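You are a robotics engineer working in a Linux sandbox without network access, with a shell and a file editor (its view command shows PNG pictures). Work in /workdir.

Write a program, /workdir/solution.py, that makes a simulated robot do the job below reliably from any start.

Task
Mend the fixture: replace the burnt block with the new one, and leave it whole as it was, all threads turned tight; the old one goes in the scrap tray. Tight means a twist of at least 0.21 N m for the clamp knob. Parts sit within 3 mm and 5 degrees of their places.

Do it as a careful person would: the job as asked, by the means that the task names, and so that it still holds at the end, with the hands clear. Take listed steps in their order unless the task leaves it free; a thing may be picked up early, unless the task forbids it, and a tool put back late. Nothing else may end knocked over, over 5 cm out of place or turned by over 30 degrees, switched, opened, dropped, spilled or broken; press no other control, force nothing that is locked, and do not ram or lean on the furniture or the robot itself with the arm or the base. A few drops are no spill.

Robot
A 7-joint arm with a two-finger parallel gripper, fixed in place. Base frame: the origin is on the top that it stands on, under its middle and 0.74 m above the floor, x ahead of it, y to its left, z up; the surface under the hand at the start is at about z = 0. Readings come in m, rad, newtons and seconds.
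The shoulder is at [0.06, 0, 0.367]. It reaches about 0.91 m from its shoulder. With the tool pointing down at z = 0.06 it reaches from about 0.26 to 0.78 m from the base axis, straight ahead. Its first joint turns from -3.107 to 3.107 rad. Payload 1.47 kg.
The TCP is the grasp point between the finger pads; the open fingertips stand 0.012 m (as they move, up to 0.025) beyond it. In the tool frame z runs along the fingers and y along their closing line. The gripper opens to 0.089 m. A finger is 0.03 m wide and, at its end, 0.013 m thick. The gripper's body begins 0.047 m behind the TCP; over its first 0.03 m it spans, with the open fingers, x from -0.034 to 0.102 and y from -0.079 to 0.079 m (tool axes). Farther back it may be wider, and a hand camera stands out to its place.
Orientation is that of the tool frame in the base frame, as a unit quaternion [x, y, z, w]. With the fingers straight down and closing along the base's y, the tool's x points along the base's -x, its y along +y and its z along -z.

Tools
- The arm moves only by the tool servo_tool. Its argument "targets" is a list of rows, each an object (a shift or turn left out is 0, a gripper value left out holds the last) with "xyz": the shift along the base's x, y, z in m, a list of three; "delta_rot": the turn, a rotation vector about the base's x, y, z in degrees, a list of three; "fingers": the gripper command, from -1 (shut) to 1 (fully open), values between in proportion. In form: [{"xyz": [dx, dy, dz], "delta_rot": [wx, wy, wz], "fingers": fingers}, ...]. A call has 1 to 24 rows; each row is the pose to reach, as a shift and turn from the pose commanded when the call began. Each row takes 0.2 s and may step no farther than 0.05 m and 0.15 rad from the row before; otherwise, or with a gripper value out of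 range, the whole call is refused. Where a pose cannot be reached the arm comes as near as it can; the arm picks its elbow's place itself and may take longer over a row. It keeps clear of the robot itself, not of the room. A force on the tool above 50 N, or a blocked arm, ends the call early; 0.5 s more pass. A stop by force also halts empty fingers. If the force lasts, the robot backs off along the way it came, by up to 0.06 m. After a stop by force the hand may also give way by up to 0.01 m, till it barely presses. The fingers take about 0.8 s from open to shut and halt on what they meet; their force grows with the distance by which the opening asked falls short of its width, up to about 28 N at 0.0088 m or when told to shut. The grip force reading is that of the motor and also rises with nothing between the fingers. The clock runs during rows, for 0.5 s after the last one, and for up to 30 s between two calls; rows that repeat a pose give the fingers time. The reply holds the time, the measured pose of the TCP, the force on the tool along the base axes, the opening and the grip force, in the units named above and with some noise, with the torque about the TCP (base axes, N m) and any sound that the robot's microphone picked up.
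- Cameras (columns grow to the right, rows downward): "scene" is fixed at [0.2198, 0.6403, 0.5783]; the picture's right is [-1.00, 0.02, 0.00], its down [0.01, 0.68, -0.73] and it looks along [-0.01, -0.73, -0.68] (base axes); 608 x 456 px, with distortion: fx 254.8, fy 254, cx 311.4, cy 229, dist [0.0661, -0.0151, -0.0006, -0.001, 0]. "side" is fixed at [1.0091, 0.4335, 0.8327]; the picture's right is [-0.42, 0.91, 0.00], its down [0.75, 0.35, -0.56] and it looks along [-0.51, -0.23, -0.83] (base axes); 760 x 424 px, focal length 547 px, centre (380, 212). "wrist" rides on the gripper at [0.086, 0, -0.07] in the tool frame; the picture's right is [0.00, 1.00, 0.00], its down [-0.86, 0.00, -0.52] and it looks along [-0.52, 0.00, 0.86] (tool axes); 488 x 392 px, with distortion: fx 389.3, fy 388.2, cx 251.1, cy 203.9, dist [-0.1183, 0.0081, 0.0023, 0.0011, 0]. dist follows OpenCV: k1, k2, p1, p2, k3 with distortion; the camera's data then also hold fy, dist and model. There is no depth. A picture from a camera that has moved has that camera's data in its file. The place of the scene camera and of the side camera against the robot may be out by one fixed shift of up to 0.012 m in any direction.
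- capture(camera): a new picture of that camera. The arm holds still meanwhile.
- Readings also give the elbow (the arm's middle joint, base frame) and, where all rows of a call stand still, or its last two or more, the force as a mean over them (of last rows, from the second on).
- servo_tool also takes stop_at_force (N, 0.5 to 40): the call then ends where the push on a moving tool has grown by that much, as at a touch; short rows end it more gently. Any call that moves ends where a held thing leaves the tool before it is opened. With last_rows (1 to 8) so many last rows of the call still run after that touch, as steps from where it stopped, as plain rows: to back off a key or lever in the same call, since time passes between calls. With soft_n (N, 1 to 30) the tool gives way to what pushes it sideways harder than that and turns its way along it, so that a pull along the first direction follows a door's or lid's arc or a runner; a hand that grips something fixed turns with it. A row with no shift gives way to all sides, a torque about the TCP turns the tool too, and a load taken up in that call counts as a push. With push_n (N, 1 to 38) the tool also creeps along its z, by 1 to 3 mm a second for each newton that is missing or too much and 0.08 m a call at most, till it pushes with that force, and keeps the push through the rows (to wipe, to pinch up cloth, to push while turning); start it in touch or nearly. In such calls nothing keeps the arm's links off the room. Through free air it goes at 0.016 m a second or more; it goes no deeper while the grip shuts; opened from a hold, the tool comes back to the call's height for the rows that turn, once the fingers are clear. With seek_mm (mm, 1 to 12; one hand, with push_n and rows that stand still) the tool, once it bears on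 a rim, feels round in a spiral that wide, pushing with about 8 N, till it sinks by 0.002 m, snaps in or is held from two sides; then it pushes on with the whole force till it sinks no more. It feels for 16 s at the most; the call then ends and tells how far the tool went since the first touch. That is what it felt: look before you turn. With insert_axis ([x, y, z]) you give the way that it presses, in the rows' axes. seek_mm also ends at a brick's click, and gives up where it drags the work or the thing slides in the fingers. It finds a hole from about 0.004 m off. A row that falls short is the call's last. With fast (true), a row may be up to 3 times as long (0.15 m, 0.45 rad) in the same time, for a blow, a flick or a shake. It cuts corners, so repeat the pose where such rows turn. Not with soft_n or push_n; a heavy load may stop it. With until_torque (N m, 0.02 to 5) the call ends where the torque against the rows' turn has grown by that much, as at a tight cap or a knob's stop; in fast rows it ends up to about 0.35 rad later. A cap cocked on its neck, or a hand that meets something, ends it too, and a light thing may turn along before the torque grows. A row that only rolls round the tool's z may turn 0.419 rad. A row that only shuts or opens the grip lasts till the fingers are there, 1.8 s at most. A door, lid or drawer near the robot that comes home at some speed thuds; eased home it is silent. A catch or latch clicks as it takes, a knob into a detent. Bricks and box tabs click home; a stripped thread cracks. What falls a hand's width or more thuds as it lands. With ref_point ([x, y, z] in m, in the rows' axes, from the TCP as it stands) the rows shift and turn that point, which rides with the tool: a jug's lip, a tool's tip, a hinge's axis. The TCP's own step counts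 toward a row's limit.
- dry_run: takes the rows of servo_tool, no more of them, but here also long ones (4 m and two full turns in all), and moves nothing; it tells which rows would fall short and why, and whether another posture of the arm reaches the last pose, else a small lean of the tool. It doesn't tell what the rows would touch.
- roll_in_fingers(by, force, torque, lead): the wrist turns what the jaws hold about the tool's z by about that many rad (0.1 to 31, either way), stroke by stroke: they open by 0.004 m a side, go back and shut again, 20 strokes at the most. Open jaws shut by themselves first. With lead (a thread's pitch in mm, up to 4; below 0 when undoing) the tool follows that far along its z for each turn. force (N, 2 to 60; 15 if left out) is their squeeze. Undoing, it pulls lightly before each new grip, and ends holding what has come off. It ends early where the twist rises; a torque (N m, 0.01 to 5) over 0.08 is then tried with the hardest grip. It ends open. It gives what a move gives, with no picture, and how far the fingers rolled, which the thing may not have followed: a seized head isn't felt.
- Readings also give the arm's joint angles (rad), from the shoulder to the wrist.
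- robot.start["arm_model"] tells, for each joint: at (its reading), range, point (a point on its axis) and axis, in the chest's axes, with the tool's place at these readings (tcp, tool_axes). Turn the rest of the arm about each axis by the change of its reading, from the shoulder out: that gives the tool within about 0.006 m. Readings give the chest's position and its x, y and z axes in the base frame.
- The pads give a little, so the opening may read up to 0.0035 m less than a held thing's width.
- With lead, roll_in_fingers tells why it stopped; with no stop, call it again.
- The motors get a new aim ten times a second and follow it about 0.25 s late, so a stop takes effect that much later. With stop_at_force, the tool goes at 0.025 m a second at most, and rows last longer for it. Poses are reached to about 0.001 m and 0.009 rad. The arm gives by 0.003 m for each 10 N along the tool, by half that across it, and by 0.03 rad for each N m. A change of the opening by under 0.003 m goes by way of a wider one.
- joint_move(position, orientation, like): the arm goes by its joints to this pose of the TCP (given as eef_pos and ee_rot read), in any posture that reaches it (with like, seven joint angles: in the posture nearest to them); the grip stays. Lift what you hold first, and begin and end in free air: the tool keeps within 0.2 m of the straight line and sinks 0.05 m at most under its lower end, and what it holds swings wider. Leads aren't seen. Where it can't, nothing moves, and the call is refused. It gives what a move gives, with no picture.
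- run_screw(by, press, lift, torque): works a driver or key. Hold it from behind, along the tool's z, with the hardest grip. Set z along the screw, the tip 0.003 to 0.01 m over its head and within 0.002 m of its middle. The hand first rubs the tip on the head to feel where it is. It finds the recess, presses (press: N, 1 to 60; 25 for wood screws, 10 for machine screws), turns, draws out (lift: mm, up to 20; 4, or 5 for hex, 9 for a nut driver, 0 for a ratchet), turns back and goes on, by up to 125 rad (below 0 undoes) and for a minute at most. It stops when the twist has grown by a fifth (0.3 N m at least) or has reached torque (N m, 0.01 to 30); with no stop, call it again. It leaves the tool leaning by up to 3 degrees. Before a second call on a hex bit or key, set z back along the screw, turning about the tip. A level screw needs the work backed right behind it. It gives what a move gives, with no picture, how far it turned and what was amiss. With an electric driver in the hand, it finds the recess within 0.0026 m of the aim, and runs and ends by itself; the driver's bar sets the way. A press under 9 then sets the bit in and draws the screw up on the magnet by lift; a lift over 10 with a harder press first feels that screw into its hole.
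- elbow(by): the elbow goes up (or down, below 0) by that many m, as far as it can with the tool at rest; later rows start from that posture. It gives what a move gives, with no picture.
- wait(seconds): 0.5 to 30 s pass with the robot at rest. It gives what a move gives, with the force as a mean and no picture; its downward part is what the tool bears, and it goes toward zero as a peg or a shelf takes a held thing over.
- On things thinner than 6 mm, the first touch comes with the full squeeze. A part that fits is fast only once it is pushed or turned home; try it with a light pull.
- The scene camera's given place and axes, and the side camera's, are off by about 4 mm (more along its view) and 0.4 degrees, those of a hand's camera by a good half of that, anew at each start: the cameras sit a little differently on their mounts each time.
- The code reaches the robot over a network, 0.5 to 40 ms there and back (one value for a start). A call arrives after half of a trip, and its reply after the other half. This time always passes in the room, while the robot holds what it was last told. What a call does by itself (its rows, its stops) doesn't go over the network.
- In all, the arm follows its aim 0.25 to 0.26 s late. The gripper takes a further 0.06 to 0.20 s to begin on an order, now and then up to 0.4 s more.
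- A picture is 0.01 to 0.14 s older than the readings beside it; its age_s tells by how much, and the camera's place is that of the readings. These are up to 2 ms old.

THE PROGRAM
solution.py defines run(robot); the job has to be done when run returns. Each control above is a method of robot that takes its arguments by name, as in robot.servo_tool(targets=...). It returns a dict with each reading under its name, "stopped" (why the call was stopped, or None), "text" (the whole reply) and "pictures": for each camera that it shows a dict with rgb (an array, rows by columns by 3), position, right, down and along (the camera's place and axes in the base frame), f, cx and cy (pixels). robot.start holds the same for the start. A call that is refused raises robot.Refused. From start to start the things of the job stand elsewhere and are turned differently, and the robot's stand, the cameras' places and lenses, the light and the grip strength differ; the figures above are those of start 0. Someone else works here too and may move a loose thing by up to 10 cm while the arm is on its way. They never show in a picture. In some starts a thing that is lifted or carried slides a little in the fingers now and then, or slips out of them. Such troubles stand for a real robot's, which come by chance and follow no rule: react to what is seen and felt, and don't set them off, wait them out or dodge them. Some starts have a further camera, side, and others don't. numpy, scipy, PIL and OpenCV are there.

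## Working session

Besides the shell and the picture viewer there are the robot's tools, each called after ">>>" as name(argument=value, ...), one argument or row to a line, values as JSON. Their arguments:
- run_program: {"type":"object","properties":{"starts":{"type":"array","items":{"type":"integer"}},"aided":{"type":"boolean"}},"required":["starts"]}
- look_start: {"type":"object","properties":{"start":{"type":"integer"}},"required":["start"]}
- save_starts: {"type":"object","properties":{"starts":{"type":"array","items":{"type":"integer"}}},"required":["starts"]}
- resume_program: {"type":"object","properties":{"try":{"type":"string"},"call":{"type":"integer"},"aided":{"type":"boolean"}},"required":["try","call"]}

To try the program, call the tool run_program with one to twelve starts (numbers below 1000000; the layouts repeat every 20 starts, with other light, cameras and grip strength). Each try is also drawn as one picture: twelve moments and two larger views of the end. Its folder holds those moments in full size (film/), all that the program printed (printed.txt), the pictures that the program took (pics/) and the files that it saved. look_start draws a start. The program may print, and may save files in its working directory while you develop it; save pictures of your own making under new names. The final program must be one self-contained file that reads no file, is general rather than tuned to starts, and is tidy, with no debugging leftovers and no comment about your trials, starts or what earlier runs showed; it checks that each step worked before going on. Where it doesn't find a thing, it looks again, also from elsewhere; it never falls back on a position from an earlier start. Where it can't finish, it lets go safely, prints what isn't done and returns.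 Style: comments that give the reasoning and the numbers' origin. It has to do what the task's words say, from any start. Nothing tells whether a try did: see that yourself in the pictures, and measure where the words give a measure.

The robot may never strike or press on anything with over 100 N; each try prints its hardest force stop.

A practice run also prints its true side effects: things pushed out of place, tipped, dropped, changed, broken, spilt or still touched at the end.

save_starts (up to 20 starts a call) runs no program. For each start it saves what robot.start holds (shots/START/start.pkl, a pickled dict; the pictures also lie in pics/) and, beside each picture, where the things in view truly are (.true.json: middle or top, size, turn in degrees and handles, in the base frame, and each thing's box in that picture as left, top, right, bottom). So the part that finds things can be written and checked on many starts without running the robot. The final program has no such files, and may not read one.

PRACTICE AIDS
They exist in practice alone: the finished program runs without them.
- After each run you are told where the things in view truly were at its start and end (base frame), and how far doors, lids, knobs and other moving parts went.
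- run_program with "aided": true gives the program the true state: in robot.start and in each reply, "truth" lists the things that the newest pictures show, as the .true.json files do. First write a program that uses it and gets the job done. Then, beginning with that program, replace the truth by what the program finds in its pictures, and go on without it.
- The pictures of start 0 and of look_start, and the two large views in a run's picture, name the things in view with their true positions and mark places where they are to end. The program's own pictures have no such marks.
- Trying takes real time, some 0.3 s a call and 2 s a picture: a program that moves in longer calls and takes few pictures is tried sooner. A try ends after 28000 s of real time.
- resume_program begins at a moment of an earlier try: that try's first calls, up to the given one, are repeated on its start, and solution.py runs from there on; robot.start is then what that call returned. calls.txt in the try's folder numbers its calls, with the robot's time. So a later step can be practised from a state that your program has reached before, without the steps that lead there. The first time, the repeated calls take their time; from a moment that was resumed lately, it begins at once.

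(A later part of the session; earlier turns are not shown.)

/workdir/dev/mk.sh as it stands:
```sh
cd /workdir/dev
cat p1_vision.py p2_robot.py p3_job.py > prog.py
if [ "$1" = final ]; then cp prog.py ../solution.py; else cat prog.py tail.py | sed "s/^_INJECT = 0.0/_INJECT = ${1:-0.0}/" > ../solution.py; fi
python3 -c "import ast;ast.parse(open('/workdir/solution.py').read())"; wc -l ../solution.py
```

```bash
cd /workdir/dev; cat p2_robot.py
```

```text
# ---------------------------------------------------------------- the arm's build

class Trouble(Exception):
    """A step went wrong in a way that a new look and a new try may mend."""


class Stuck(Exception):
    """The job can't go on."""


# From the robot's data sheet and arm model.
SHOULDER = np.array([0.06, 0.0, 0.367])
UPPER_ARM, FOREARM = 0.2977, 0.3512
WRIST_BACK, WRIST_ASIDE = 0.247, 0.076      # the wrist's centre, from the TCP
REACH = 0.635           # shoulder to wrist; the stretched arm has 0.649
NEAREST = 0.21          # the TCP from the shoulder's axis
TWIST = 2.65            # the last joint ends at 3.05 rad
FULL_OPENING = 0.089
HIGH = 0.37             # TCP height at which the fingertips are 8 cm over the leaflet, the tallest thing
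# The robot's own column and the overhanging plate of its stand, the latter as the side camera shows it.
STAND = [box(320, 355, 0, 100, y=42), box(150, 150, 0, 450, x=60)]
# The hand as balls (x, y, z, radius; mm, tool frame): body, camera, side box, wrist.
HAND = np.array([(0, 0, -85, 46), (0, 48, -72, 32), (0, -48, -72, 32), (45, 0, -80, 36), (78, 0, -85, 34),
                 (92, 0, -58, 16), (-35, 0, -95, 35), (0, 0, -140, 52), (0, 0, -195, 55), (0, 0, -247, 60)]) * MM
# The forearm as balls (from the wrist toward the elbow, to the arm's right, radius; mm): it is cranked.
FOREARM_BALLS = np.array([(0, -10, 62), (0, 60, 67), (45, 55, 62), (90, 45, 60), (160, 20, 65)]) * MM


def bearing(point):
    return np.arctan2(point[1], point[0] - SHOULDER[0])


def radius(point):
    return norm(point[:2] - SHOULDER[:2])


def outward(point):
    return unit((point - SHOULDER) * (1, 1, 0))


def wrist_centre(T):
    along, out = T[:3, 2], outward(T[:3, 3])
    return T[:3, 3] - WRIST_BACK * along - WRIST_ASIDE * unit(out - along * (out @ along))


def elbow_above(wrist):
    """Where the elbow is when it is as high as it can be."""
    span = min(norm(wrist - SHOULDER), UPPER_ARM + FOREARM)
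    way = unit(wrist - SHOULDER)
    ahead = (UPPER_ARM ** 2 - FOREARM ** 2 + span ** 2) / (2 * span)
    return SHOULDER + ahead * way + np.sqrt(max(UPPER_ARM ** 2 - ahead ** 2, 0)) * unit(UP - way * way[2])


def forearm_centres(T):
    wrist = wrist_centre(T)
    back = unit(elbow_above(wrist) - wrist)
    return wrist + FOREARM_BALLS[:, :2] @ (back, unit(np.cross(back, T[:3, 2])))


def stretch(T):
    return norm(wrist_centre(T) - SHOULDER)


def pulled_in(T):
    """T, moved toward the shoulder's axis as far as the arm needs to reach it."""
    while stretch(T) > REACH and radius(T[:3, 3]) > 2 * NEAREST:
        T = pose(-2 * MM * outward(T[:3, 3])) @ T
    return T


def lean_and_twist(T):
    """The tool's lean (a rotation vector, in axes that turn with the arm) and the last joint's angle."""
    local = (pose(turn=(0, 0, -bearing(T[:3, 3]))) @ T)[:3, :3]
    lean = unit(np.cross(-UP, local[:, 2])) * np.arccos(np.clip(-local[2, 2], -1, 1))
    return lean, wrapped(-heading(pose(turn=-lean)[:3, :3] @ local))


def tool_pose(point, twist, lean=(0, 0, 0)):
    """The inverse of lean_and_twist."""
    return level(*point[:2], bearing(point), point[2]) @ pose(turn=lean) @ pointing_down((0, 0, 0), np.pi - twist)


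def backed_off(T, by):
    return T @ pose((0, 0, -by))


def straight(A, B, stride=0.03):
    """Poses from A to B (without A), close enough together to be rows of one move."""
    turn = turn_between(A, B)
    count = int(max(norm(B[:3, 3] - A[:3, 3]) / stride, norm(turn) / 0.12)) + 1
    return [nudged(A, np.r_[B[:3, 3] - A[:3, 3], turn] * (k + 1) / count) for k in range(count)]


def arc(A, B, twist, height, bulge):
    """Poses from A to B: up to the height, round the shoulder's axis, and down.
    The twist runs on from the last joint's reading, so that it never meets its end."""
    def polar(T):
        return np.r_[bearing(T[:3, 3]), radius(T[:3, 3]), np.r_[lean_and_twist(T)]]

    start, end = polar(A), polar(B)
    start[-1] = twist + wrapped(start[-1] - twist)
    count = int(max(norm(B[:2, 3] - A[:2, 3]) / 0.02, abs(end[-1] - start[-1]) / 0.2, 2))
    corners = [A]
    for share in np.linspace(0, 1, count + 1):
        angle, far, *lean, twist = start + share * (end - start)
        far = max(far + bulge * np.sin(np.pi * share), NEAREST)
        point = np.array([SHOULDER[0] + far * np.cos(angle), far * np.sin(angle), height])
        corners.append(pulled_in(tool_pose(point, twist, lean)))
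    corners.append(B)
    return [T for a, b in zip(corners, corners[1:]) for T in straight(a, b)]


def finger_points(opening):
    tip, half = fingertip(opening), opening / 2
    pad = grid((-15 * MM, 0, 15 * MM), (half, half + 13 * MM), (tip, tip - 14 * MM))
    links = grid((-16 * MM, 16 * MM), (half + 30 * MM,), (tip - 30 * MM, tip - 50 * MM))
    return np.vstack([pad, links, pad * (1, -1, 1), links * (1, -1, 1)])


class Arm:
    """The robot's controls, in terms of tool poses."""

    def __init__(self, robot):
        self.robot = robot
        self.note(robot.start)
        self.mount = inv(self.tool) @ camera_pose(robot.start['pictures']['wrist'])
        self.correction = np.eye(4)         # the true hand camera, in the frame of the stated one
        self.before = self.tool             # where the last move began
        self.grip = None                    # the held thing's pose in the tool frame

    def note(self, reply):
        self.reply = reply
        self.tool = pose(reply['eef_pos'], Rotation.from_quat(reply['ee_rot']).as_rotvec())
        self.opening = reply['width']
        self.twist = reply['joint angles'][-1]
        return reply['stopped']

    def do(self, control, **arguments):
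        """Call a control; returns why it stopped, or None."""
        try:
            return self.note(getattr(self.robot, control)(**arguments))
        except self.robot.Refused as refusal:
            raise Trouble(f'{control} was refused: {refusal}')

    def view(self, picture):
        return View(picture, self.mount, self.correction, self.opening)

    def picture(self, camera):
        return self.robot.capture(camera=camera)['pictures'][camera]

    def follow(self, path, **options):
        """Run the poses as rows. They count from the measured pose, which makes up for any sag."""
        start = self.before = self.tool
        for first in range(0, len(path), 24):
            leg = path[first:first + 24]
            rows = [{'xyz': (T[:3, 3] - start[:3, 3]).tolist(), 'delta_rot': (turn_between(start, T) / DEG).tolist()}
                    for T in leg]
            stopped = self.do('servo_tool', targets=rows, **options)
            if stopped:
                return stopped
            start = leg[-1]
        return None

    def feel_to(self, goal, force):
        """A slow straight move that ends at a touch; says whether it did."""
        return bool(self.follow(straight(self.tool, goal, 5 * MM), stop_at_force=force))

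    def settle(self, goal, about=(0, 0, 0), force=6):
        """Bring a point of the tool frame to within 0.45 mm: a single move misses by up to 1 mm."""
        for _ in range(7):
            miss = apply(goal, about) - apply(self.tool, about)
            if norm(miss[:2]) < 0.45 * MM and abs(miss[2]) < 0.8 * MM and norm(turn_between(self.tool, goal)) < 0.6 * DEG:
                break
            if self.feel_to(goal, force):
                break

    def set_opening(self, opening):
        self.do('servo_tool', targets=[{'fingers': float(np.clip(2 * opening / FULL_OPENING - 1, -1, 1))}])

    def raise_elbow(self):
        """Clearances are reckoned with the elbow up; swung aside, it could meet the leaflet or a wall."""
        for allowed in (3 * MM, 15 * MM, 15 * MM):
            lack = elbow_above(wrist_centre(self.tool))[2] - self.reply['elbow'][2]
            if lack > allowed:
                self.do('elbow', by=float(lack + 3 * MM))

    def unwind(self):
        """With the upper arm plumb, joints 1 and 3 can be wound against each other till joint 1 has
        no travel left. Unwinding them there moves nothing else."""
        joints = self.reply['joint angles']
        like = [bearing(self.tool[:3, 3]), 0, 0, *joints[3:]]
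        self.do('joint_move', position=self.reply['eef_pos'], orientation=self.reply['ee_rot'], like=like)


# ---------------------------------------------------------------- the bench

class Thing:
    def __init__(self, name, shape, T=None):
        self.name, self.shape, self.pose = name, shape, T


PLAY = 10 * MM          # between each open finger and the thing
MAP_CELL = 5 * MM


class Bench:
    """What stands where, and how the hand gets about among it."""

    def __init__(self, robot):
        self.arm = Arm(robot)
        self.cameras = [name for name in robot.start['pictures'] if name != 'wrist']
        self.overviews = [View(robot.start['pictures'][name]) for name in self.cameras]
        self.overviews.append(self.arm.view(robot.start['pictures']['wrist']))
        self.outline = bench_outline(self.overviews)
        self.frame = None                   # the pose of the fixture's base
        self.leaflet = Thing('leaflet', LEAFLET)
        self.tray = Thing('scrap tray', TRAY)
        self.knob = Thing('knob', KNOB)
        self.plate = Thing('guide plate', PLATE)
        self.burnt = Thing('burnt block', BURNT)
        self.sound = Thing('sound block', BLOCK)
        self.new = Thing('new block', BLOCK)
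        self.parts = [self.knob, self.plate, self.burnt, self.sound, self.new]
        self.things = self.parts + [self.tray, self.leaflet]
        self.held = None
        self.free = np.zeros(bench_cells(MAP_CELL).shape[:2], bool)     # where bare mat was seen
        self.failed = []                    # tool poses that led to trouble

    # -- room

    def solids(self, things):
        """(solid, pose) of the fixture's base and of those things that lie at a known place."""
        placed = [(solid, thing.pose) for thing in things if thing.pose is not None and thing is not self.held
                  for solid in thing.shape.walls]
        return placed + [(solid, self.frame) for solid in FRAME if self.frame is not None]

    def clearance(self, poses, opening=None):
        """Over these tool poses: the least gap at the fingers and the load, and that at the hand and forearm."""
        fine = finger_points(self.arm.opening if opening is None else opening)
        if self.held:
            fine = np.vstack([fine, apply(self.arm.grip, self.held.shape.points)])
        centres = np.array([np.vstack([apply(T, fine), apply(T, HAND[:, :3]), forearm_centres(T)]) for T in poses])
        distance = centres[..., 2].copy()
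        for solid, T in self.solids(self.things):
            distance = np.minimum(distance, solid.distance(apply(inv(T), centres)))
        hand = np.s_[:, :-len(FOREARM_BALLS)]       # the arm itself keeps its links off its stand
        for solid in STAND:
            distance[hand] = np.minimum(distance[hand], solid.distance(centres[hand]))
        return distance[:, :len(fine)].min(), (distance[:, len(fine):] - np.r_[HAND[:, 3], FOREARM_BALLS[:, 2]]).min()

    def effort(self, T, opening=None, gap=0.8 * MM):
        """What speaks against a tool pose; infinite where it can't be taken."""
        lean, twist = lean_and_twist(T)
        if stretch(T) > REACH or radius(T[:3, 3]) < NEAREST or abs(twist) > TWIST:
            return np.inf
        fine, room = self.clearance([T], opening)
        if fine < gap or room < 0:
            return np.inf
        tried = sum(norm(T[:3, 3] - F[:3, 3]) < 15 * MM and norm(turn_between(T, F)) < 12 * DEG for F in self.failed)
        overhang = (self.outline.distance(apply(T, HAND[:, :3])) + HAND[:, 3]).max()
        return (0.1 * abs(twist - self.arm.twist) + max(abs(twist) - 2, 0) + norm(lean)
                + max(1 - room / (30 * MM), 0) + max(overhang / 0.1, 0) + tried)

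    def travel(self, goal):
        """Go there by the lowest clear way: what slips from low down stays upright and near."""
        arm = self.arm
        ends = min(*self.clearance([arm.tool, goal]), 15 * MM) - 1.5 * MM
        lowest = max(arm.tool[2, 3], goal[2, 3])
        heights = [lowest + by for by in (0, 0.02, 0.04, 0.07, 0.12, 0.2) if lowest + by < HIGH] + [max(HIGH, lowest)]
        bulges = {bulge: abs(bulge) / 2 for bulge in (0, -0.03, -0.06, 0.06, -0.14, 0.14)}
        if self.held:                   # keep it 10 cm in from the bench's edge
            for bulge in bulges:
                way = np.array(arc(arm.tool, goal, arm.twist, lowest, bulge))[:, :3, 3]
                bulges[bulge] += max(self.outline.distance(way).max() + 0.1, 0)
        ways = sorted(itertools.product(heights, bulges), key=lambda way: way[0] + bulges[way[1]])
        paths = (arc(arm.tool, goal, arm.twist, *way) for way in ways)
        if norm(goal[:3, 3] - arm.tool[:3, 3]) < 0.12 and norm(turn_between(arm.tool, goal)) < 15 * DEG:
            paths = itertools.chain([straight(arm.tool, goal)], paths)
        path = next((path for path in paths if min(self.clearance(path)) >= ends), None)
        stopped = arm.follow(path + [goal]) if path else 'no way there is clear'    # the last row lets it come to rest
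        self.check_load()
        if stopped or norm(arm.tool[:3, 3] - goal[:3, 3]) > 6 * MM or norm(turn_between(arm.tool, goal)) > 3 * DEG:
            self.failed.append(goal)
            raise Trouble(f'the hand did not get to {goal[:3, 3].round(3)}: {stopped or "it fell short"}')
        arm.raise_elbow()

    def rise(self):
        """Straight up to where nothing is in the way."""
        self.arm.follow(straight(self.arm.tool, pulled_in(raised(self.arm.tool, max(HIGH - self.arm.tool[2, 3], 0)))))
        self.check_load()

    def check_load(self):
        """Notice an empty hand, and note that the thing is to be sought below it."""
        if self.held and self.arm.opening < 8 * MM or self.held and self.arm.reply['grasp_force'] < 2:
            self.lose()

    def lose(self):
        thing, self.held = self.held, None
        T = self.arm.tool @ self.arm.grip
        back = (self.arm.before - self.arm.tool)[:2, 3]         # the arm runs on some 6 cm before it stops
        thing.pose = thing.shape.resting(level(0, 0, heading(T)), T[:2, 3] + unit(back) * min(norm(back), 0.06))
        raise Trouble(f'the {thing.name} has slipped out of the fingers')

    # -- looking

    def look(self, at=None):
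        """A picture of the hand camera; whatever else is known to be there may hide edges of the thing looked at."""
        view = self.arm.view(self.arm.picture('wrist'))
        if self.held and self.held is not at:
            view.cover(self.held.shape.solids, view.tool @ self.arm.grip)
        if not self.held:
            self.free |= bench_map([view], 'mat', 0, MAP_CELL)
            self.free &= ~bench_map([view], 'orange', 0.01, MAP_CELL) & ~bench_map([view], 'red', 0.01, MAP_CELL)
        if at and at is not self.held:
            view.screens += self.solids([thing for thing in self.parts + [self.tray] if thing is not at])
        return view

    def viewpoint(self, point, distance, unlike=()):
        """Go where the point shows just above the fingers (24 degrees off the tool's axis, from the camera),
        that far beyond the TCP; and from another side than in the given views."""
        camera = self.arm.mount[:3, 3]

        def aimed(twist, lean, far):
            beside = camera[0] - (far - camera[2]) * np.tan(24 * DEG)
            return tool_pose(point, twist, (0, -lean * DEG, 0)) @ pose((-beside, 0, -far))

        def effort(T):
            alike = sum(norm(turn_between(view.tool, T)) < 70 * DEG for view in unlike)
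            return self.effort(T, gap=15 * MM) + 5 * norm(T[:3, 3] - point) + alike

        best = min((aimed(twist, lean, distance + farther) for lean in (0, 12, 25, 40) for farther in (0, 0.05, 0.15)
                    for twist in [self.arm.twist, *np.arange(-150, 151, 30) * DEG]), key=effort)
        if effort(best) == np.inf:
            raise Trouble(f'there is no room to look at {point.round(3)}')
        self.travel(best)

    def lookalikes(self, thing, view):
        """The pixels of other things that have this one's colour."""
        others = {'orange': [self.burnt, self.sound, self.new], 'black': [self.burnt], 'white': [self.leaflet]}
        mask = np.zeros_like(view.open)
        for other in others.get(thing.shape.colours[0][0], []):
            if other is not thing and other is not self.held and other.pose is not None:
                mask |= view.silhouette(other.shape.solids, other.pose, grow=2)
        return mask

    def recognise(self, thing, views, guess):
        """The likeness and pose of the best match in the pictures, starting from the guess."""
        shape = thing.shape

        def fitted(T):
            T = fit_at_rest(shape, views, T)
            taken = any(other.pose is not None and norm(other.pose[:3, 3] - T[:3, 3]) < 8 * MM
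                        for other in self.parts if other is not thing and other.shape.solids is shape.solids)
            score = 0 if taken or shape.lowest(T) < -6 * MM else likeness(shape, views, T)
            if shape is BLOCK and tilt(T) < 45 * DEG and max(pin_contrast(view, T) for view in views) < 15:
                score *= 0.6            # the underside has the same outline; pins give 35 or more
            return score, T

        def plausible(match):
            """An underside has few edges and fits easily; things mostly stand upright, and on something."""
            score, T = match
            return score * (1 + 0.2 * (tilt(T) < 30 * DEG) + 0.1 * (abs(shape.off_floor(T)) < MM))

        matches = [fitted(guess)]
        if matches[0][0] < SURE:
            for blob, point in blobs(views[-1], shape, self.lookalikes(thing, views[-1])):
                covers = [fit_blob(shape, views[-1], blob, point, rest, any_height=True) for rest in shape.rests]
                matches += [fitted(T) for overlap, T in covers if overlap > 0.5]
        score, T = max(matches, key=plausible)
        if 0.2 < score < SURE:          # it may lean on something
            matches += [fitted(nudged(T, np.r_[0, 0, 0, sign * 17 * DEG * T[:3, axis]], shape.middle))
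                        for axis in range(3) if abs(T[2, axis]) < 0.8 for sign in (1, -1)]
        score, T = max(matches, key=plausible)
        if shape in (BLOCK, BURNT) and tilt(T) > 45 * DEG:
            matches.append(fitted(T @ UPENDED))
        return max(matches, key=plausible)

    def over_bench(self, far):
        """The point high over the bench, that far from the shoulder's axis, that is farthest from its edges."""
        points = [apply(level(SHOULDER[0], 0, angle), (far, 0, HIGH)) for angle in np.arange(-110, 111, 5) * DEG]
        return min(points, key=self.outline.distance)

    def sweep(self):
        """Look over the whole bench from high up; yields the new views from each place."""
        self.rise()
        for far in (0.45, 0.28, 0.62):
            yield self.ring_of_views(self.over_bench(far), HIGH) + [View(self.arm.picture(name)) for name in self.cameras]

    def guesses(self, thing):
        """Where to seek a thing: where it was, then round there from higher up, then everywhere."""
        def seen_in(views):
            return sightings(thing.shape, views, lambda view: self.lookalikes(thing, view))[:3]

        if thing.pose is not None:
            yield thing.pose
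            self.viewpoint(thing.pose[:3, 3], 0.3)
            yield from seen_in([self.look()])
        for views in self.sweep():
            yield from seen_in(views)

    def locate(self, thing):
        """Find the thing and measure it from close by; returns the views that show it.
        One view tells its height poorly, so unless it plainly lies flat on a floor, two are taken."""
        shape = thing.shape
        distance = 0.17 if thing is self.tray else 0.13 if thing is self.plate else 0.10
        if self.arm.opening < 0.05:         # shut fingers would hide it
            self.arm.set_opening(0.06)
        for T in self.guesses(thing):
            views = []
            for _ in range(3):
                aim = apply(T, shape.middle)
                try:
                    self.viewpoint(aim, distance, unlike=views[-1:])
                except Trouble:
                    break
                views = views[-1:] + [self.look(thing)]
                score, T = self.recognise(thing, views[-1:], T)
                if score < FAINT:
                    break
                centred = norm(apply(T, shape.middle) - aim) < 30 * MM
                flat = tilt(T) < 1 * DEG and (shape.is_round or abs(shape.off_floor(T)) < 0.5 * MM)
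                if score >= SURE and centred and flat:
                    thing.pose = T
                    return views[-1:]
                if len(views) == 2:
                    score, both = self.recognise(thing, views, T)
                    if score >= LIKELY:
                        thing.pose = both
                        return views
        raise Stuck(f'the {thing.name} is nowhere to be seen')

    def survey(self):
        """Find everything before anything is taken apart."""
        self.arm.set_opening(FULL_OPENING)
        self.rise()
        self.arm.raise_elbow()
        if abs(self.arm.robot.start['joint angles'][2]) > 0.7:
            self.travel(tool_pose(self.over_bench(0.41), np.clip(self.arm.twist, -2, 2)))    # the upper arm is plumb there
            self.arm.unwind()
        for views in itertools.chain([self.overviews], self.sweep()):
            score, T = max((find_fixture(view) for view in views), key=lambda match: match[0])
            if score > 0.6 and self.survey_from(T):
                break
        else:
            raise Stuck('the fixture is nowhere to be seen')
        self.calibrate()
        for thing in (self.tray, self.new):
            found = sightings(thing.shape, self.overviews, lambda view: view.silhouette(FIXTURE.solids, self.frame, 6))
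            thing.pose = found[0] if found else None
            if thing.pose is None:
                self.locate(thing)

    def ring_of_views(self, centre, height, aside=0.0):
        """Four views, a quarter turn apart. aside (m) shifts them toward the camera's side, and to the
        left and right in turn: without that, a roll of the camera would pass for a turn of the thing."""
        views = []
        for k, twist in enumerate(np.array([-135, -45, 45, 135]) * DEG * (1 if self.arm.twist < 0 else -1)):
            T = pulled_in(tool_pose(np.r_[centre[:2], height], twist) @ pose((aside, aside * (-1) ** k, 0)))
            while min(self.clearance([T])) < 15 * MM and T[2, 3] < HIGH:
                T = pulled_in(raised(T, 0.02))
            self.travel(T)
            views.append(self.look())
        return views

    def survey_from(self, guess):
        """Look all round from above the supposed fixture; says whether it is the fixture."""
        views = self.ring_of_views(guess[:3, 3], HIGH)
        score, T = max((find_fixture(view) for view in views[:2]), key=lambda match: match[0])
        T = fit_pose(FIXTURE, views, T, LYING_FLAT)
        self.overviews = self.overviews + views
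        self.outline = bench_outline(self.overviews)
        if score < 0.6:
            return False
        self.frame = T
        self.plate.pose, self.knob.pose = self.seat(PLATE_SEAT), self.seat(KNOB_SEAT)
        self.leaflet.pose = fit_pose(LEAFLET, views, find_leaflet(self.overviews, T)[1], LYING_FLAT)
        return True

    def seat(self, height, x=0):
        return self.frame @ pose((x * MM, 0, height * MM))

    def calibrate(self):
        """Fit the fixture and the camera's true mount together: the mount's error turns with the hand."""
        views = self.ring_of_views(self.frame[:3, 3], 0.17, 0.035)
        for view in views:
            view.screens += [(solid, self.knob.pose) for solid in KNOB.solids]

        def model(x):
            self.arm.correction = pose(x[6:9], x[9:])
            for view in views:
                view.pose = view.given @ self.arm.correction
            return nudged(self.frame, x)

        self.frame = fit_edges(FIXTURE, views, model, LYING_FLAT + (3 * MM,) * 3 + (0.5 * DEG,) * 3, (12, 9, 6, 4, 3, 2, 2))
        if agreement(FIXTURE, views, self.frame) < 0.5:
            raise Trouble('the fixture could not be measured')
        self.plate.pose, self.knob.pose = self.seat(PLATE_SEAT), self.seat(KNOB_SEAT)
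        orange = {x: self.orange_in_window(views, x) for x in (-POCKET_X, POCKET_X)}
        self.pocket = min(orange, key=orange.get)
        if orange[self.pocket] > 0.3 or orange[-self.pocket] < 0.5:
            raise Trouble('it is not plain which block is burnt')
        self.burnt.pose, self.sound.pose = self.seat(POCKET_FLOOR, self.pocket), self.seat(POCKET_FLOOR, -self.pocket)

    def orange_in_window(self, views, x):
        points = apply(self.seat(POCKET_FLOOR + 20, x), grid(np.linspace(-9, 9, 5), (-3, 0, 3), (0,)) * MM)
        seen, orange = np.hstack([np.array(view.sample('orange', points)) & view.shows(points) for view in views])
        return orange.sum() / max(seen.sum(), 1)
```

```bash
cd /workdir/dev; sed -n 1,430p p3_job.py
```

```text
# ---------------------------------------------------------------- handling

# The hand's lean about its closing line (above 0 the camera goes up) at which it clears the bench.
LEAN_RANGE = (-35 * DEG, 56 * DEG)


def proper_grip(shape, yaw=0.0):
    """The tool, in the thing's frame: square over its middle, closing across its width."""
    return pointing_down((0, 0, shape.tips + fingertip(shape.size[1])), yaw)


def setting_down(grip):
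    """The tool's orientation that sets a held thing down upright, or else as near to that as
    a quarter turn allows; and how many quarter turns it will then lack."""
    pitch = np.arctan2(grip[0, 2], -grip[2, 2])
    options = [(abs(quarters), abs(lean), lean) for quarters in (-2, -1, 0, 1, 2)
               for lean in [pitch + quarters * np.pi / 2] if abs(lean - np.clip(lean, *LEAN_RANGE)) < 3 * DEG]
    quarters, _, lean = min(options)
    return pointing_down((0, 0, 0), 0) @ pose(turn=(0, lean, 0)), quarters


def makeshift_grips(shape, T):
    """Grips (tool pose, width, cost) for a thing that lies toppled, askew or out of straight reach."""
    if shape.is_round:
        across = np.arctan2(T[2, 1], T[2, 0]) + np.pi / 2
        lines = [(apply(level(0, 0, across + k * 30 * DEG), (1, 0, 0)), shape.size[1]) for k in range(12)]
    else:
        lines = [(sign * np.eye(3)[k], shape.size[k]) for k in (0, 1) for sign in (1, -1) if shape.size[k] < 0.06]
    shifts = np.insert(grid(*[np.arange(-24, 25, 1.5) * MM] * 2), 1, 0, axis=1)
    for (line, width), lean in itertools.product(lines, (0, 8, -8, 15, -15, 25, -25, 35, -35, 45, 55)):
        y = T[:3, :3] @ line
        if abs(y[2]) > np.sin(28 * DEG):
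            continue
        z = unit(y * y[2] - UP)
        tool = np.eye(4)
        tool[:3] = np.c_[np.cross(y, z), y, z, apply(T, shape.handle.mean(0))]
        tool = backed_off(tool @ pose(turn=(0, lean * DEG, 0)), fingertip(width))
        grip = inv(tool) @ T
        later, quarters = setting_down(grip)
        # Shift the pads to cover most of the handle, yet stay off the bench both now and when setting down.
        tips = np.vstack([finger_points(width), finger_points(width + 2 * PLAY)])
        above = np.minimum(*[apply(R, tips)[:, 2].min() + shifts @ R[2, :3] - shape.lowest(R @ grip) for R in (tool, later)])
        handle = apply(grip, shape.handle)[None] - shifts[:, None]
        covered = ((np.abs(handle[..., 0]) < 15 * MM) & (np.abs(handle[..., 2] - fingertip(width) + 14 * MM) < 14 * MM)).mean(1)
        for margin in (2 * MM, 7 * MM):
            merit = (covered - 10 * np.abs(shifts[:, 0])) * (above > margin)
            if merit.max() > 0.15:
                yield tool @ pose(shifts[merit.argmax()]), width, 3 + 3 * quarters - 2 * merit.max()


class Hands(Bench):
    """Picking things up and putting them down."""

    def choose_grip(self, thing, seats):
        """The best grip as (tool pose, width): the proper one if it can be had, and can then reach a seat."""
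        shape, T = thing.shape, thing.pose
        options = []
        if tilt(T) < 20 * DEG:
            for yaw in np.arange(0, 360, 30 if shape.is_round else 180) * DEG:
                grip = proper_grip(shape, yaw)
                awkward = min((abs(lean_and_twist(seat @ grip)[1]) > TWIST) * 2 + k / 2 for k, seat in enumerate(seats))
                options.append((T @ grip, shape.size[1], awkward))

        def effort(option):
            tool, width, cost = option
            return cost + max(self.effort(backed_off(tool, by), width + 2 * PLAY) for by in (0, 0.03))

        best = min(options, key=effort, default=None)
        if best is None or effort(best) > 2.5:
            best = min(options + list(makeshift_grips(shape, T)), key=effort, default=None)
        return best[:2] if best and effort(best) < np.inf else None

    def distance_to_others(self, thing, T):
        """How far the thing, lying at T, would be from everything else, as seen from above."""
        outline = apply(T, thing.shape.points) * (1, 1, 0) + 2 * MM * UP
        return min(solid.distance(apply(inv(S), outline)).min()
                   for solid, S in self.solids([other for other in self.things if other is not thing]))

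    def drag_clear(self, thing):
        """Slide a thing that is hemmed in out into the open, with the shut fingertips on its back."""
        arm, T = self.arm, thing.pose
        back = apply(T, thing.shape.middle) * (1, 1, 0) + apply(T, thing.shape.corners)[:, 2].max() * UP

        def merit(shift):
            room = [self.distance_to_others(thing, pose(shift * share) @ T) for share in (0, 0.2, 0.5, 1)]
            return (min(room[-1], 0.035) + 3 * (min(room) - room[0]) - 0.15 * norm(shift)
                    - max(self.outline.distance(back + shift) + 0.08, 0) - max(radius(back + shift) - 0.62, 0))

        shift = max((apply(level(0, 0, k * 15 * DEG), (far, 0, 0)) for k in range(24) for far in (0.025, 0.05, 0.08)), key=merit)
        tool = min((backed_off(tool_pose(back, twist * DEG, (0, -lean * DEG, 0)), fingertip(0) + 5 * MM)
                    for twist in range(-120, 121, 30) for lean in (0, 15, 30)), key=lambda T: self.effort(T, 0, gap=0))
        if self.effort(tool, 0, gap=0) == np.inf:
            raise Trouble(f'the hand has no room at the {thing.name}')
        arm.set_opening(0)
        self.travel(raised(tool, 20 * MM))
        if arm.feel_to(raised(tool, -20 * MM), 3):
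            arm.follow(straight(arm.tool, pose(shift) @ arm.tool, 5 * MM), push_n=5)
            thing.pose = pose(shift) @ T
        arm.follow(straight(arm.tool, raised(arm.tool, 30 * MM)))

    def pick(self, thing, views, seats):
        """Grip the thing that the views have just shown, and lift it clear."""
        arm, shape = self.arm, thing.shape
        choice = self.choose_grip(thing, seats)
        if not choice:
            self.drag_clear(thing)
            raise Trouble(f'the fingers had no room at the {thing.name}')
        tool, width = choice
        depth = apply(inv(tool) @ thing.pose, shape.corners)[:, 2].min()
        arm.set_opening(width + 2 * PLAY)
        self.travel(backed_off(tool, fingertip(arm.opening) - depth + 12 * MM))
        # A last look from just above: it gives a second line of sight, and someone may have moved the thing.
        views = views + [self.look(thing)]
        T = fit_at_rest(shape, views, thing.pose)
        if likeness(shape, views, T) < LIKELY:
            raise Trouble(f'the {thing.name} is no longer as it was')
        if shape.is_round:      # the fit can't tell its turn about its own axis
            T = T @ level(0, 0, -heading(inv(thing.pose) @ T))
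        tool, thing.pose = T @ inv(thing.pose) @ tool, T
        self.close_on(thing, tool, width)
        self.lift()

    def close_on(self, thing, tool, width):
        arm = self.arm
        above = arm.tool
        if arm.feel_to(tool, 4):        # a fingertip is on something: grip just over that
            arm.feel_to(backed_off(arm.tool, 1 * MM), 10)
        else:
            arm.settle(tool)
        if norm(arm.tool[:3, 3] - tool[:3, 3]) < 8 * MM:
            arm.set_opening(0)
            if abs(arm.opening - width) < 3.5 * MM:
                self.held, arm.grip = thing, inv(arm.tool) @ thing.pose
                arm.grip[1, 3] -= apply(arm.grip, thing.shape.middle)[1]      # the fingers centre it
                return
            arm.set_opening(width + 2 * PLAY)
        self.failed.append(tool)
        arm.feel_to(above, 15)
        raise Trouble(f'the fingers did not get hold of the {thing.name}')

    def lift(self):
        """Straight up, gently in case it is caught, till the load is well clear of everything."""
        arm = self.arm
        by = next((by for by in np.arange(15, 90, 2) * MM if self.clearance([raised(arm.tool, by)])[0] > 12 * MM), 0.09)
        goal = pulled_in(raised(arm.tool, by))
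        stopped = arm.feel_to(goal, 15)
        if stopped and arm.opening > 8 * MM:
            arm.do('wait', seconds=0.8)
        self.check_load()
        if stopped and goal[2, 3] - arm.tool[2, 3] > 5 * MM:
            thing = self.held
            self.let_go()
            raise Trouble(f'the {thing.name} is caught')

    def measure_grip(self, view):
        """See how the load sits in the fingers. The pads leave it free only to slide between them."""
        shape, arm = self.held.shape, self.arm

        def fitted(slide, spread):
            start = nudged(arm.grip, np.array(slide), (0, 0, shape.tips + 3 * MM))
            T = fit_edges(shape, [view], lambda x: view.tool @ nudged(start, x, shape.middle), spread)
            return likeness(shape, [view], T), inv(view.tool) @ T

        best = fitted(np.zeros(6), (1.5 * MM, 0.7 * MM, 1.5 * MM, 1 * DEG, 3 * DEG, 1.5 * DEG))
        if best[0] < SURE:
            loose = (8 * MM, 0.7 * MM, 8 * MM, 1.5 * DEG, 15 * DEG, 1.5 * DEG)
            slid = max((fitted((x * MM, 0, z * MM, 0, pitch * DEG, 0), loose)
                        for x, z, pitch in grid((-6, 0, 6), (0, 6), (-20, 0, 20))), key=lambda match: match[0])
            best = slid if slid[0] > best[0] + 0.08 else best
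        if best[0] >= LIKELY:
            arm.grip = best[1]
        return best[0] >= LIKELY

    def let_go(self):
        """Open the fingers and draw them off the thing."""
        arm, thing = self.arm, self.held
        thing.pose, self.held = arm.tool @ arm.grip, None
        depth = apply(arm.grip, thing.shape.corners)[:, 2].min()
        arm.set_opening(arm.opening + 2 * PLAY)
        arm.feel_to(pulled_in(backed_off(arm.tool, fingertip(arm.opening) - depth + 20 * MM)), 15)

    def set_down(self, spots, in_tray=False):
        """Lower the load at the best of these (xy, yaw, outward lean, cost) till it rests, and let go."""
        arm, shape = self.arm, self.held.shape

        def tool_at(xy, yaw, lean):
            T = pose(turn=lean * np.cross(outward(np.r_[xy, 0]), UP)) @ level(0, 0, yaw) @ setting_down(arm.grip)[0] @ arm.grip
            return raised(shape.resting(T, xy), in_tray * TRAY_FLOOR * MM) @ inv(arm.grip)

        least, best = np.inf, None
        for *spot, cost in sorted(spots, key=lambda spot: spot[-1]):
            if cost < least:
                effort = cost + self.effort(raised(tool_at(*spot), 3 * MM), arm.opening + 2 * PLAY, gap=0)
                if effort < least:
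                    least, best = effort, spot
        if best is None:
            raise Trouble(f'there is no room to set the {self.held.name} down')
        self.travel(pulled_in(raised(tool_at(*best), 15 * MM + in_tray * TRAY.size[2])))
        above, view = arm.tool, self.look(self.held)
        sure = self.measure_grip(view)
        if in_tray and view.share('mat', apply(self.tray.pose, TRAY_FACE)) > 0.1:
            print('the scrap tray is no longer where it was')
            return self.park()          # to look for it with an empty hand
        tool = tool_at(*best)
        arm.feel_to(raised(tool, above[2, 3] - tool[2, 3]), 6)
        arm.feel_to(raised(tool, -8 * MM), 4)
        self.check_load()
        if sure and arm.tool[2, 3] - tool[2, 3] > 6 * MM:
            self.failed.append(raised(tool, 3 * MM))
            arm.feel_to(above, 15)
            raise Trouble(f'something lies where the {self.held.name} was to go')
        self.let_go()

    def park(self):
        """Set the load down on bare mat: near by, in easy reach, and with up to 5 cm of room round it."""
        arm, shape = self.arm, self.held.shape
        cells = np.insert(bench_cells(MAP_CELL), 2, 2 * MM, axis=2)
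        room = (cv2.distanceTransform(self.free.astype(np.uint8), cv2.DIST_L2, 5) - 0.5) * MAP_CELL
        for solid, T in self.solids(self.things) + [(solid, np.eye(4)) for solid in STAND]:
            room[self.free] = np.minimum(room[self.free], solid.distance(apply(inv(T), cells[self.free])))
        places = cells[::3, ::3][room[::3, ::3] > 25 * MM][:, :2]
        far = norm(places - SHOULDER[:2], axis=1)
        costs = 3 * norm(places - arm.tool[:2, 3], axis=1) + 10 * np.abs(far - np.clip(far, 0.32, 0.58))
        aside = arm.opening / 2 + PLAY + 13 * MM
        fingertips = grid((-15 * MM, 15 * MM), (-aside, aside), (fingertip(arm.opening),))

        def room_round(points):
            at = ((places[:, None] + points[:, :2] - BENCH_CORNER) / MAP_CELL).round().astype(int)
            return room[tuple(np.clip(at, 0, np.array(room.shape) - 1).T)].min(0)

        spots = []
        for turn in np.arange(-180, 180, 15) * DEG:
            yaw = heading(arm.tool) + np.pi + turn
            T = shape.resting(level(0, 0, yaw) @ setting_down(arm.grip)[0] @ arm.grip, np.zeros(2))
            left = np.minimum(room_round(apply(T, shape.points)), room_round(apply(T @ inv(arm.grip), fingertips)) + 10 * MM)
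            spots += [(xy, yaw, 0, cost + 0.2 * abs(turn) - 25 * min(gap, 0.05))
                      for xy, cost, gap in zip(places, costs, left) if gap > 14 * MM and cost < 3]
        self.set_down(spots)

    def scrap(self):
        """Lay the load on the floor of the scrap tray; a leaning hand reaches farther."""
        spots = [(apply(self.tray.pose, offset)[:2], heading(self.tray.pose) + k * np.pi / 2, lean, 20 * norm(offset) + lean)
                 for offset in grid((-24, 0, 24), (-14, 0, 14), (0,)) * MM for k in range(4)
                 for lean in np.array([0, 6, 12, 18, 25]) * DEG]
        self.set_down(spots, in_tray=True)

    def fit(self, seats, stages):
        """Lower the load into the best of its seats. stages: the heights (mm) of its foot at which it engages."""
        arm, shape = self.arm, self.held.shape
        clear = (stages[0] + 12) * MM - seats[0][2, 3]

        def effort(k):
            if np.arccos(-np.clip(arm.grip[2, 2], -1, 1)) > 12 * DEG:
                return np.inf
            return k / 2 * (not shape.is_round) + self.effort(raised(seats[k] @ inv(arm.grip), clear))

        k = min(range(len(seats)), key=effort)
        if effort(k) == np.inf or abs(arm.opening - shape.size[1]) > 3.5 * MM:
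            return self.park()          # to take it again with a better grip
        self.travel(raised(seats[k] @ inv(arm.grip), clear))
        above = arm.tool
        if not self.measure_grip(self.look(self.held)) or effort(k) == np.inf:
            return self.park()
        seated = seats[k] @ inv(arm.grip)
        tips = apply(seated, finger_points(arm.opening))[:, 2].min() - seats[k][2, 3]
        if tips < shape.tips - 4 * MM:
            return self.park()

        def short():
            self.check_load()
            return arm.tool[2, 3] - seated[2, 3] > 2 * MM

        for stage in stages:
            goal = raised(seated, (stage + 2.5) * MM - seats[k][2, 3])
            if arm.feel_to(goal, 5):
                break
            arm.settle(goal, about=arm.grip[:3, 3])
        arm.feel_to(raised(seated, -3 * MM), 5)
        if short():
            arm.do('servo_tool', targets=[{}] * 2, push_n=8, seek_mm=3)
        if short():
            arm.feel_to(above, 15)
            self.check_load()
            raise Trouble(f'the {self.held.name} did not go in')
        self.let_go()


# ---------------------------------------------------------------- the job

TIGHT = 0.21            # N m, as the task asks
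TIGHTEN_TO = 0.36       # a mean of eight readings is good to 0.04 N m, so this leaves a safe margin


class Job(Hands):

    def persist(self, step, tries=12):
        """Repeat a step till it says that it is done."""
        for _ in range(tries):
            try:
                if step():
                    return
            except Trouble as trouble:
                print(f'{trouble}; trying again')
        raise Stuck('it kept going wrong')

    def bring(self, thing, is_there, put, seats=(np.eye(4),)):
        """Move a thing till a fresh look shows it where it belongs."""
        def step():
            if not self.held:
                views = self.locate(thing)
                if is_there(thing.pose):
                    return True
                if thing is self.knob and self.on_thread(thing.pose):
                    self.unscrew()
                else:
                    self.pick(thing, views, seats)
            if self.held:
                put()
            return False

        self.persist(step, 16)

    def put_aside(self, thing):
        self.bring(thing, lambda T: self.distance_to_others(thing, T) > 8 * MM, self.park)

    def in_tray(self, T):
        """Looks at the tray afresh; that is done now, as a load is never to be carried high."""
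        self.locate(self.tray)
        offset = apply(inv(self.tray.pose) @ T, BURNT.corners)
        return (np.abs(offset[:, :2]) < TRAY.size[:2] / 2 + 2 * MM).all() and offset[:, 2].min() < 10 * MM

    @staticmethod
    def sits_at(T, seat):
        """Well within the task's 3 mm and 5 degrees; the blocks and the plate look alike when turned end for end."""
        return (norm(T[:2, 3] - seat[:2, 3]) < 2.5 * MM and abs(T[2, 3] - seat[2, 3]) < 2 * MM
                and tilt(T) < 3 * DEG and abs(wrapped(heading(T) - heading(seat), np.pi)) < 4.5 * DEG)

    def on_thread(self, T):
        return norm(T[:2, 3] - self.frame[:2, 3]) < 3.5 * MM and T[2, 3] < (THREAD_START + 2.5) * MM and tilt(T) < 10 * DEG

    def grip_knob(self, twist=0.0):
        """Put the open fingers round the knob, with the tool's axis on the stud's."""
        arm = self.arm
        tool = tool_pose(np.r_[self.frame[:2, 3], self.knob.pose[2, 3] + proper_grip(KNOB)[2, 3]], twist)
        arm.set_opening(KNOB.size[1] + 2 * PLAY)
        self.travel(raised(tool, 30 * MM))
        if arm.feel_to(tool, 5):
            arm.feel_to(raised(tool, 30 * MM), 15)
            raise Trouble('the fingers met something on their way round the knob')
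        arm.settle(tool)

    def leave_knob(self):
        self.arm.set_opening(KNOB.size[1] + 2 * PLAY)
        self.arm.feel_to(raised(self.arm.tool, 35 * MM), 15)

    def unscrew(self):
        """One spell of undoing, about 2.5 turns; ends holding the knob if it has come off."""
        arm = self.arm
        self.grip_knob()
        start = arm.tool[2, 3]
        stopped = arm.do('roll_in_fingers', by=-31, lead=-PITCH, force=25)
        self.knob.pose = level(*self.frame[:2, 3], 0, min(self.knob.pose[2, 3] + arm.tool[2, 3] - start, STUD_TOP * MM))
        if stopped and abs(arm.opening - KNOB.size[1]) < 3.5 * MM:
            arm.set_opening(0)
            self.held, arm.grip = self.knob, inv(proper_grip(KNOB))
            self.lift()
        else:
            self.leave_knob()

    def tighten(self):
        """One spell of doing the knob up; says whether it is now tight and down on the plate."""
        arm = self.arm
        self.put_knob_on()
        self.grip_knob()
        start = arm.tool[2, 3]
        stopped = arm.do('roll_in_fingers', by=31, lead=PITCH, torque=0.2, force=25)
        self.knob.pose = self.seat(max((self.knob.pose[2, 3] + arm.tool[2, 3] - start) / MM, KNOB_SEAT))
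        self.leave_knob()
        if not stopped:
            return False
        self.locate(self.knob)
        if self.knob.pose[2, 3] > (KNOB_SEAT + 2.5) * MM:
            self.put_aside(self.knob)
            raise Trouble('the knob jammed before it was down')
        return self.turn_home()

    def turn_home(self):
        """The roll's own stop acts on single readings, which chatter by 0.1 N m: go on by their mean."""
        arm = self.arm
        self.grip_knob(-1.0)
        idle = []
        for _ in range(8):
            arm.do('wait', seconds=0.5)
            idle.append(arm.reply['wrist_torque'][2])
        arm.set_opening(0)
        readings, turned_by = [0.0] * 8, 0
        while turned_by < 120 and np.mean(readings[-8:]) < TIGHTEN_TO:
            step = 3.0 if np.mean(readings[-3:]) < 0.15 else 1.25       # near the end a degree adds 0.015 N m
            if arm.do('servo_tool', targets=[{'delta_rot': [0, 0, -step]}]):
                break
            turned_by += step
            readings.append(arm.reply['wrist_torque'][2] - np.mean(idle))
        self.torque = np.mean(readings[-8:])
        self.leave_knob()
        return self.torque >= TIGHTEN_TO

    def put_knob_on(self):
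        seats = [self.seat(THREAD_START) @ level(0, 0, k * 30 * DEG) for k in range(12)]
        self.bring(self.knob, self.on_thread, lambda: self.fit(seats, [STUD_TOP]), seats)

    def put_in_seat(self, thing, seat, stages):
        seats = [seat, seat @ level(0, 0, np.pi)]
        self.bring(thing, lambda T: self.sits_at(T, seat), lambda: self.fit(seats, stages), seats)

    def steps(self):
        return [
            ('find the fixture, the new block and the tray', lambda: self.persist(lambda: self.survey() or True, 3)),
            ('take the knob off', lambda: self.put_aside(self.knob)),
            ('take the plate off', lambda: self.put_aside(self.plate)),
            ('scrap the burnt block', lambda: self.bring(self.burnt, self.in_tray, self.scrap)),
            ('fit the new block', lambda: self.put_in_seat(self.new, self.seat(POCKET_FLOOR, self.pocket), [RIM_TOP])),
            ('check the other block', lambda: self.put_in_seat(self.sound, self.seat(POCKET_FLOOR, -self.pocket), [RIM_TOP])),
            ('put the plate on', lambda: self.put_in_seat(self.plate, self.seat(PLATE_SEAT), [STUD_TOP, POCKET_FLOOR + 20])),
            ('put the knob on and tighten it', lambda: self.persist(self.tighten)),
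        ]

    def withdraw(self):
        """Leave nothing in the hand, and the hand clear."""
```

```bash
cd /workdir/dev; sed -n '431,$p' p3_job.py; cat tail.py
```

```text
        try:
            if self.held:
                self.persist(lambda: not self.held or self.park(), 3)
        except Stuck:
            self.arm.feel_to(raised(self.arm.tool, -self.arm.tool[2, 3]), 4)
            self.let_go()
        self.rise()


def run(robot):
    job = Job(robot)
    steps = job.steps()
    try:
        while steps:
            steps[0][1]()
            print('done:', steps.pop(0)[0])
        print(f'The fixture is mended; the knob took {job.torque:.2f} N m.')
    except Stuck as reason:
        print(f'Stopped, as {reason}. Not done: {", ".join(name for name, _ in steps)}.')
    job.withdraw()


# ---- development logging
import time as _time
_ROBOT = {}
import builtins as _b, sys as _sys
_LOG = open('log.txt', 'w')
def print(*a, **k):
    _b.print(*a, file=_LOG, flush=True)
    if _sys._getframe(1).f_lineno < _TAIL and not str(a[0]).startswith('done'): _b.print(f"#{_ROBOT.get('n')}", *a)
_TAIL = _sys._getframe().f_lineno
def _fmt(T): return 'None' if T is None else f'{np.round(T[:3,3]*1000,1).tolist()} yaw {heading(T)/DEG:.1f} tilt {tilt(T)/DEG:.1f}'
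_NAMES = {'knob': 'clamp knob', 'guide plate': 'guide plate', 'burnt block': 'burnt block', 'new block': 'block', 'sound block': 'block', 'scrap tray': 'scrap tray', 'leaflet': 'fixture leaflet'}
def _err(thing, T):
    c = apply(T, thing.shape.middle)
    L = [t for t in _ROBOT.get('truth', []) if t['name'] == _NAMES[thing.name]]
    if not L: return ''
    t = min(L, key=lambda t: norm(np.array(t['centre']) - c))
    return f" ERR {np.round((c-t['centre'])*1000,1).tolist()} dyaw {wrapped(heading(T)-t['yaw']*DEG,np.pi)/DEG:.1f} truetilt {t['tilt']}"
def _wrap(cls, name, after=None, before=None):
    f = getattr(cls, name)
    def g(self, *a, **k):
        if before: before(self, *a, **k)
        r = f(self, *a, **k)
        if after: after(self, r, *a, **k)
        return r
    setattr(cls, name, g)
def _picture(self, camera):
    r = self.robot.capture(camera=camera); _ROBOT['n'] = _ROBOT.get('n', 0) + 1
    _ROBOT['truth'] = r.get('truth', []); return r['pictures'][camera]
Arm.picture = _picture
def _do(self, r, control, **k):
    _ROBOT['n'] = _ROBOT.get('n', 0) + 1; p = self.reply
    t = k.get('targets', [])
    if r or control != 'servo_tool' or 'push_n' in k or 'reach' in p['text'] or 'sound' in p['text'] or 'hear' in p['text'] or (len(t) == 1 and 'fingers' in t[0]):
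        extra = ' | '.join(l for l in p['text'].split('\n') if not l.startswith(('eef', 'ee_rot', 'joint', 'elbow', 'chest', 'clock', 'stops so')))
        if control != 'wait': print(f"   #{_ROBOT['n']} t={p['clock']} {control}", {a: b for a, b in k.items() if a != 'targets'}, p['eef_pos'], f'j7 {self.twist:.2f}', extra[:330])
_wrap(Arm, 'do', _do)
_wrap(Arm, 'raise_elbow', before=lambda s: print(f"   #{_ROBOT['n']} at", s.reply['eef_pos'], s.reply['joint angles'], 'lack', round(elbow_above(wrist_centre(s.tool))[2] - s.reply['elbow'][2], 3)))
_wrap(Arm, 'settle', lambda s, r, goal, about=(0,0,0), **k: print(f"   #{_ROBOT['n']} settled", np.round((apply(s.tool,about)-apply(goal,about))*1000,1), np.round(turn_between(goal,s.tool)/DEG,1)))
_wrap(Bench, 'recognise', lambda s, r, thing, *a: print(f" #{_ROBOT['n']} recognise{len(a[0])} {thing.name} {r[0]:.2f} {_fmt(r[1])}{_err(thing, r[1])}"))
_wrap(Bench, 'survey', lambda s, r: print(' survey: frame', _fmt(s.frame), _err(s.plate, s.plate.pose), 'corr', np.round(s.arm.correction[:3,3]*1000,1), np.round(turn_between(np.eye(4), s.arm.correction)/DEG,2), '\n  leaflet', _fmt(s.leaflet.pose), '\n  tray', _fmt(s.tray.pose), '\n  new', _fmt(s.new.pose), 'pocket', s.pocket))
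_wrap(Hands, 'measure_grip', lambda s, r, v: print(f" #{_ROBOT['n']} grip {s.held.name} {r} {np.round(s.arm.grip[:3,3]*1000,1)} pitch {np.arctan2(s.arm.grip[0,2],-s.arm.grip[2,2])/DEG:.1f}{_err(s.held, s.arm.tool @ s.arm.grip)}"))
_wrap(Hands, 'close_on', before=lambda s, thing, tool, width: print(f" #{_ROBOT['n']} close_on {thing.name} {_fmt(thing.pose)}{_err(thing, thing.pose)} lean {np.round(lean_and_twist(tool)[0]/DEG)} twist {lean_and_twist(tool)[1]:.2f} w {width:.3f}"))
_wrap(Bench, 'lose', before=lambda s: _b.print(f"#{_ROBOT['n']} LOST {s.held.name} at foot {_fmt(s.arm.tool @ s.arm.grip)}"))
_wrap(Hands, 'let_go', before=lambda s: print(f" #{_ROBOT['n']} let_go {s.held.name} {_fmt(s.arm.tool @ s.arm.grip)}"))
_likeness = likeness
def likeness(shape, views, T):
    r = _likeness(shape, views, T)
    if _ROBOT.get('k', 0) != _ROBOT['n']:
        _ROBOT['k'] = _ROBOT['n']; print(f"      like {r:.2f} edges {agreement(shape, views, T):.2f} colour {min(colour_share(shape, v, T) for v in views):.2f}")
    return r
_INJECT = 0.0
_follow = Arm.follow
def _drop(self, path, **options):
    job = _ROBOT['job']; rng = _ROBOT['rng']
    long = len(path) > 3 and job.held and (not options or options.get('stop_at_force') == 15)
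    if long and _ROBOT.get('drops', 0) < 4 and rng.random() < _INJECT:
        _ROBOT['drops'] = _ROBOT.get('drops', 0) + 1
        k = int(rng.integers(len(path) // 2, len(path)) if options else rng.integers(0, min(len(path), 9))); leg = (path + [path[-1]] * 3)[:k + 3]
        start = self.before = self.tool; f = float(min(2 * (self.opening + 0.012) / FULL_OPENING - 1, 1))
        rows = [dict({'xyz': (T[:3, 3] - start[:3, 3]).tolist(), 'delta_rot': (turn_between(start, T) / DEG).tolist()}, **({'fingers': f} if j >= k else {})) for j, T in enumerate(leg)]
        self.do('servo_tool', targets=rows[:24]); self.follow([raised(self.tool, 0.02)]); self.before = start; self.set_opening(0)
        _b.print(f"#{_ROBOT['n']} INJECTED")
        return 'the held thing left the tool'
    return _follow(self, path, **options)
Arm.follow = _drop
def _init(self, r, robot):
    _ROBOT['job'] = self; _ROBOT['rng'] = np.random.default_rng(int(robot.start['pictures']['wrist']['rgb'].sum()))
_wrap(Bench, '__init__', _init)
_run = run
def run(robot):
    t = _time.process_time()
    try: _run(robot)
    finally: _b.print('cpu', round(_time.process_time() - t), 'calls', _ROBOT.get('n'))
```

```bash
cd /workdir/dev; bash mk.sh; sed -n 325,352p p1_vision.py; cat pp.sh; cat t7.py; cat ed.py; ls ../runs | tail -5
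```

```text
1674 ../solution.py
    def pixels(self, points):
        return self.lens_pixels(apply(inv(self.pose), points))

    def point_at(self, pixel, z):
        """Where a pixel's ray meets the height z; None if it doesn't."""
        matrix = np.array([[self.focal[0], 0, self.centre[0]], [0, self.focal[1], self.centre[1]], [0, 0, 1]])
        flat = cv2.undistortPoints(np.array([[pixel]], float), matrix, self.lens).ravel()
        ray = self.pose[:3, :3] @ np.r_[flat, 1]
        return self.pose[:3, 3] + ray * (z - self.pose[2, 3]) / ray[2] if ray[2] < -0.1 else None

    def inside(self, uv, border):
        return (uv >= border).all(-1) & (uv <= (self.width - 1 - border, self.height - 1 - border)).all(-1)

    def shows(self, points):
        """Which points are in the picture and not behind anything known."""
        seen = self.inside(self.pixels(points), 5)
        for solid, T in self.screens:
            back = inv(T)
            seen &= ~solid.blocks(apply(back, points), apply(back, self.pose[:3, 3]))
        return seen

    def sample(self, colour, points):
        """For each point: whether it is in view, and whether it has that colour there."""
        uv = self.pixels(points)
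        u, v = np.moveaxis(np.clip(uv.round().astype(int), 0, (self.width - 1, self.height - 1)), -1, 0)
        seen = self.inside(uv, 1) & self.open[v, u]
        return seen, seen & self.masks[colour][v, u]

sed -E 's/force: \[[^]]*\] \| mean force/mf/; s/\| wrist_torque: \[[^]]*\]//' $1 | cut -c1-${2:-260}
from tl import *
import sys
run=sys.argv[1]
sheet([np.array(Image.open(picfile(run,int(n))).convert('RGB')) for n in sys.argv[2:]],3)
def sub(f,old,new):
    s=open(f).read(); assert s.count(old)==1,(f,s.count(old),old[:60]); open(f,'w').write(s.replace(old,new))
def cut(f,a,b,new):
    s=open(f).read(); assert s.count(a)==1,(f,s.count(a),a); i=s.index(a); j=s.index(b,i+1) if b else len(s); open(f,'w').write(s[:i]+new+s[j:])
P1,P2,P3='p1_vision.py','p2_robot.py','p3_job.py'
016_start15
016_start16
016_start17
016_start19
016_start9
```

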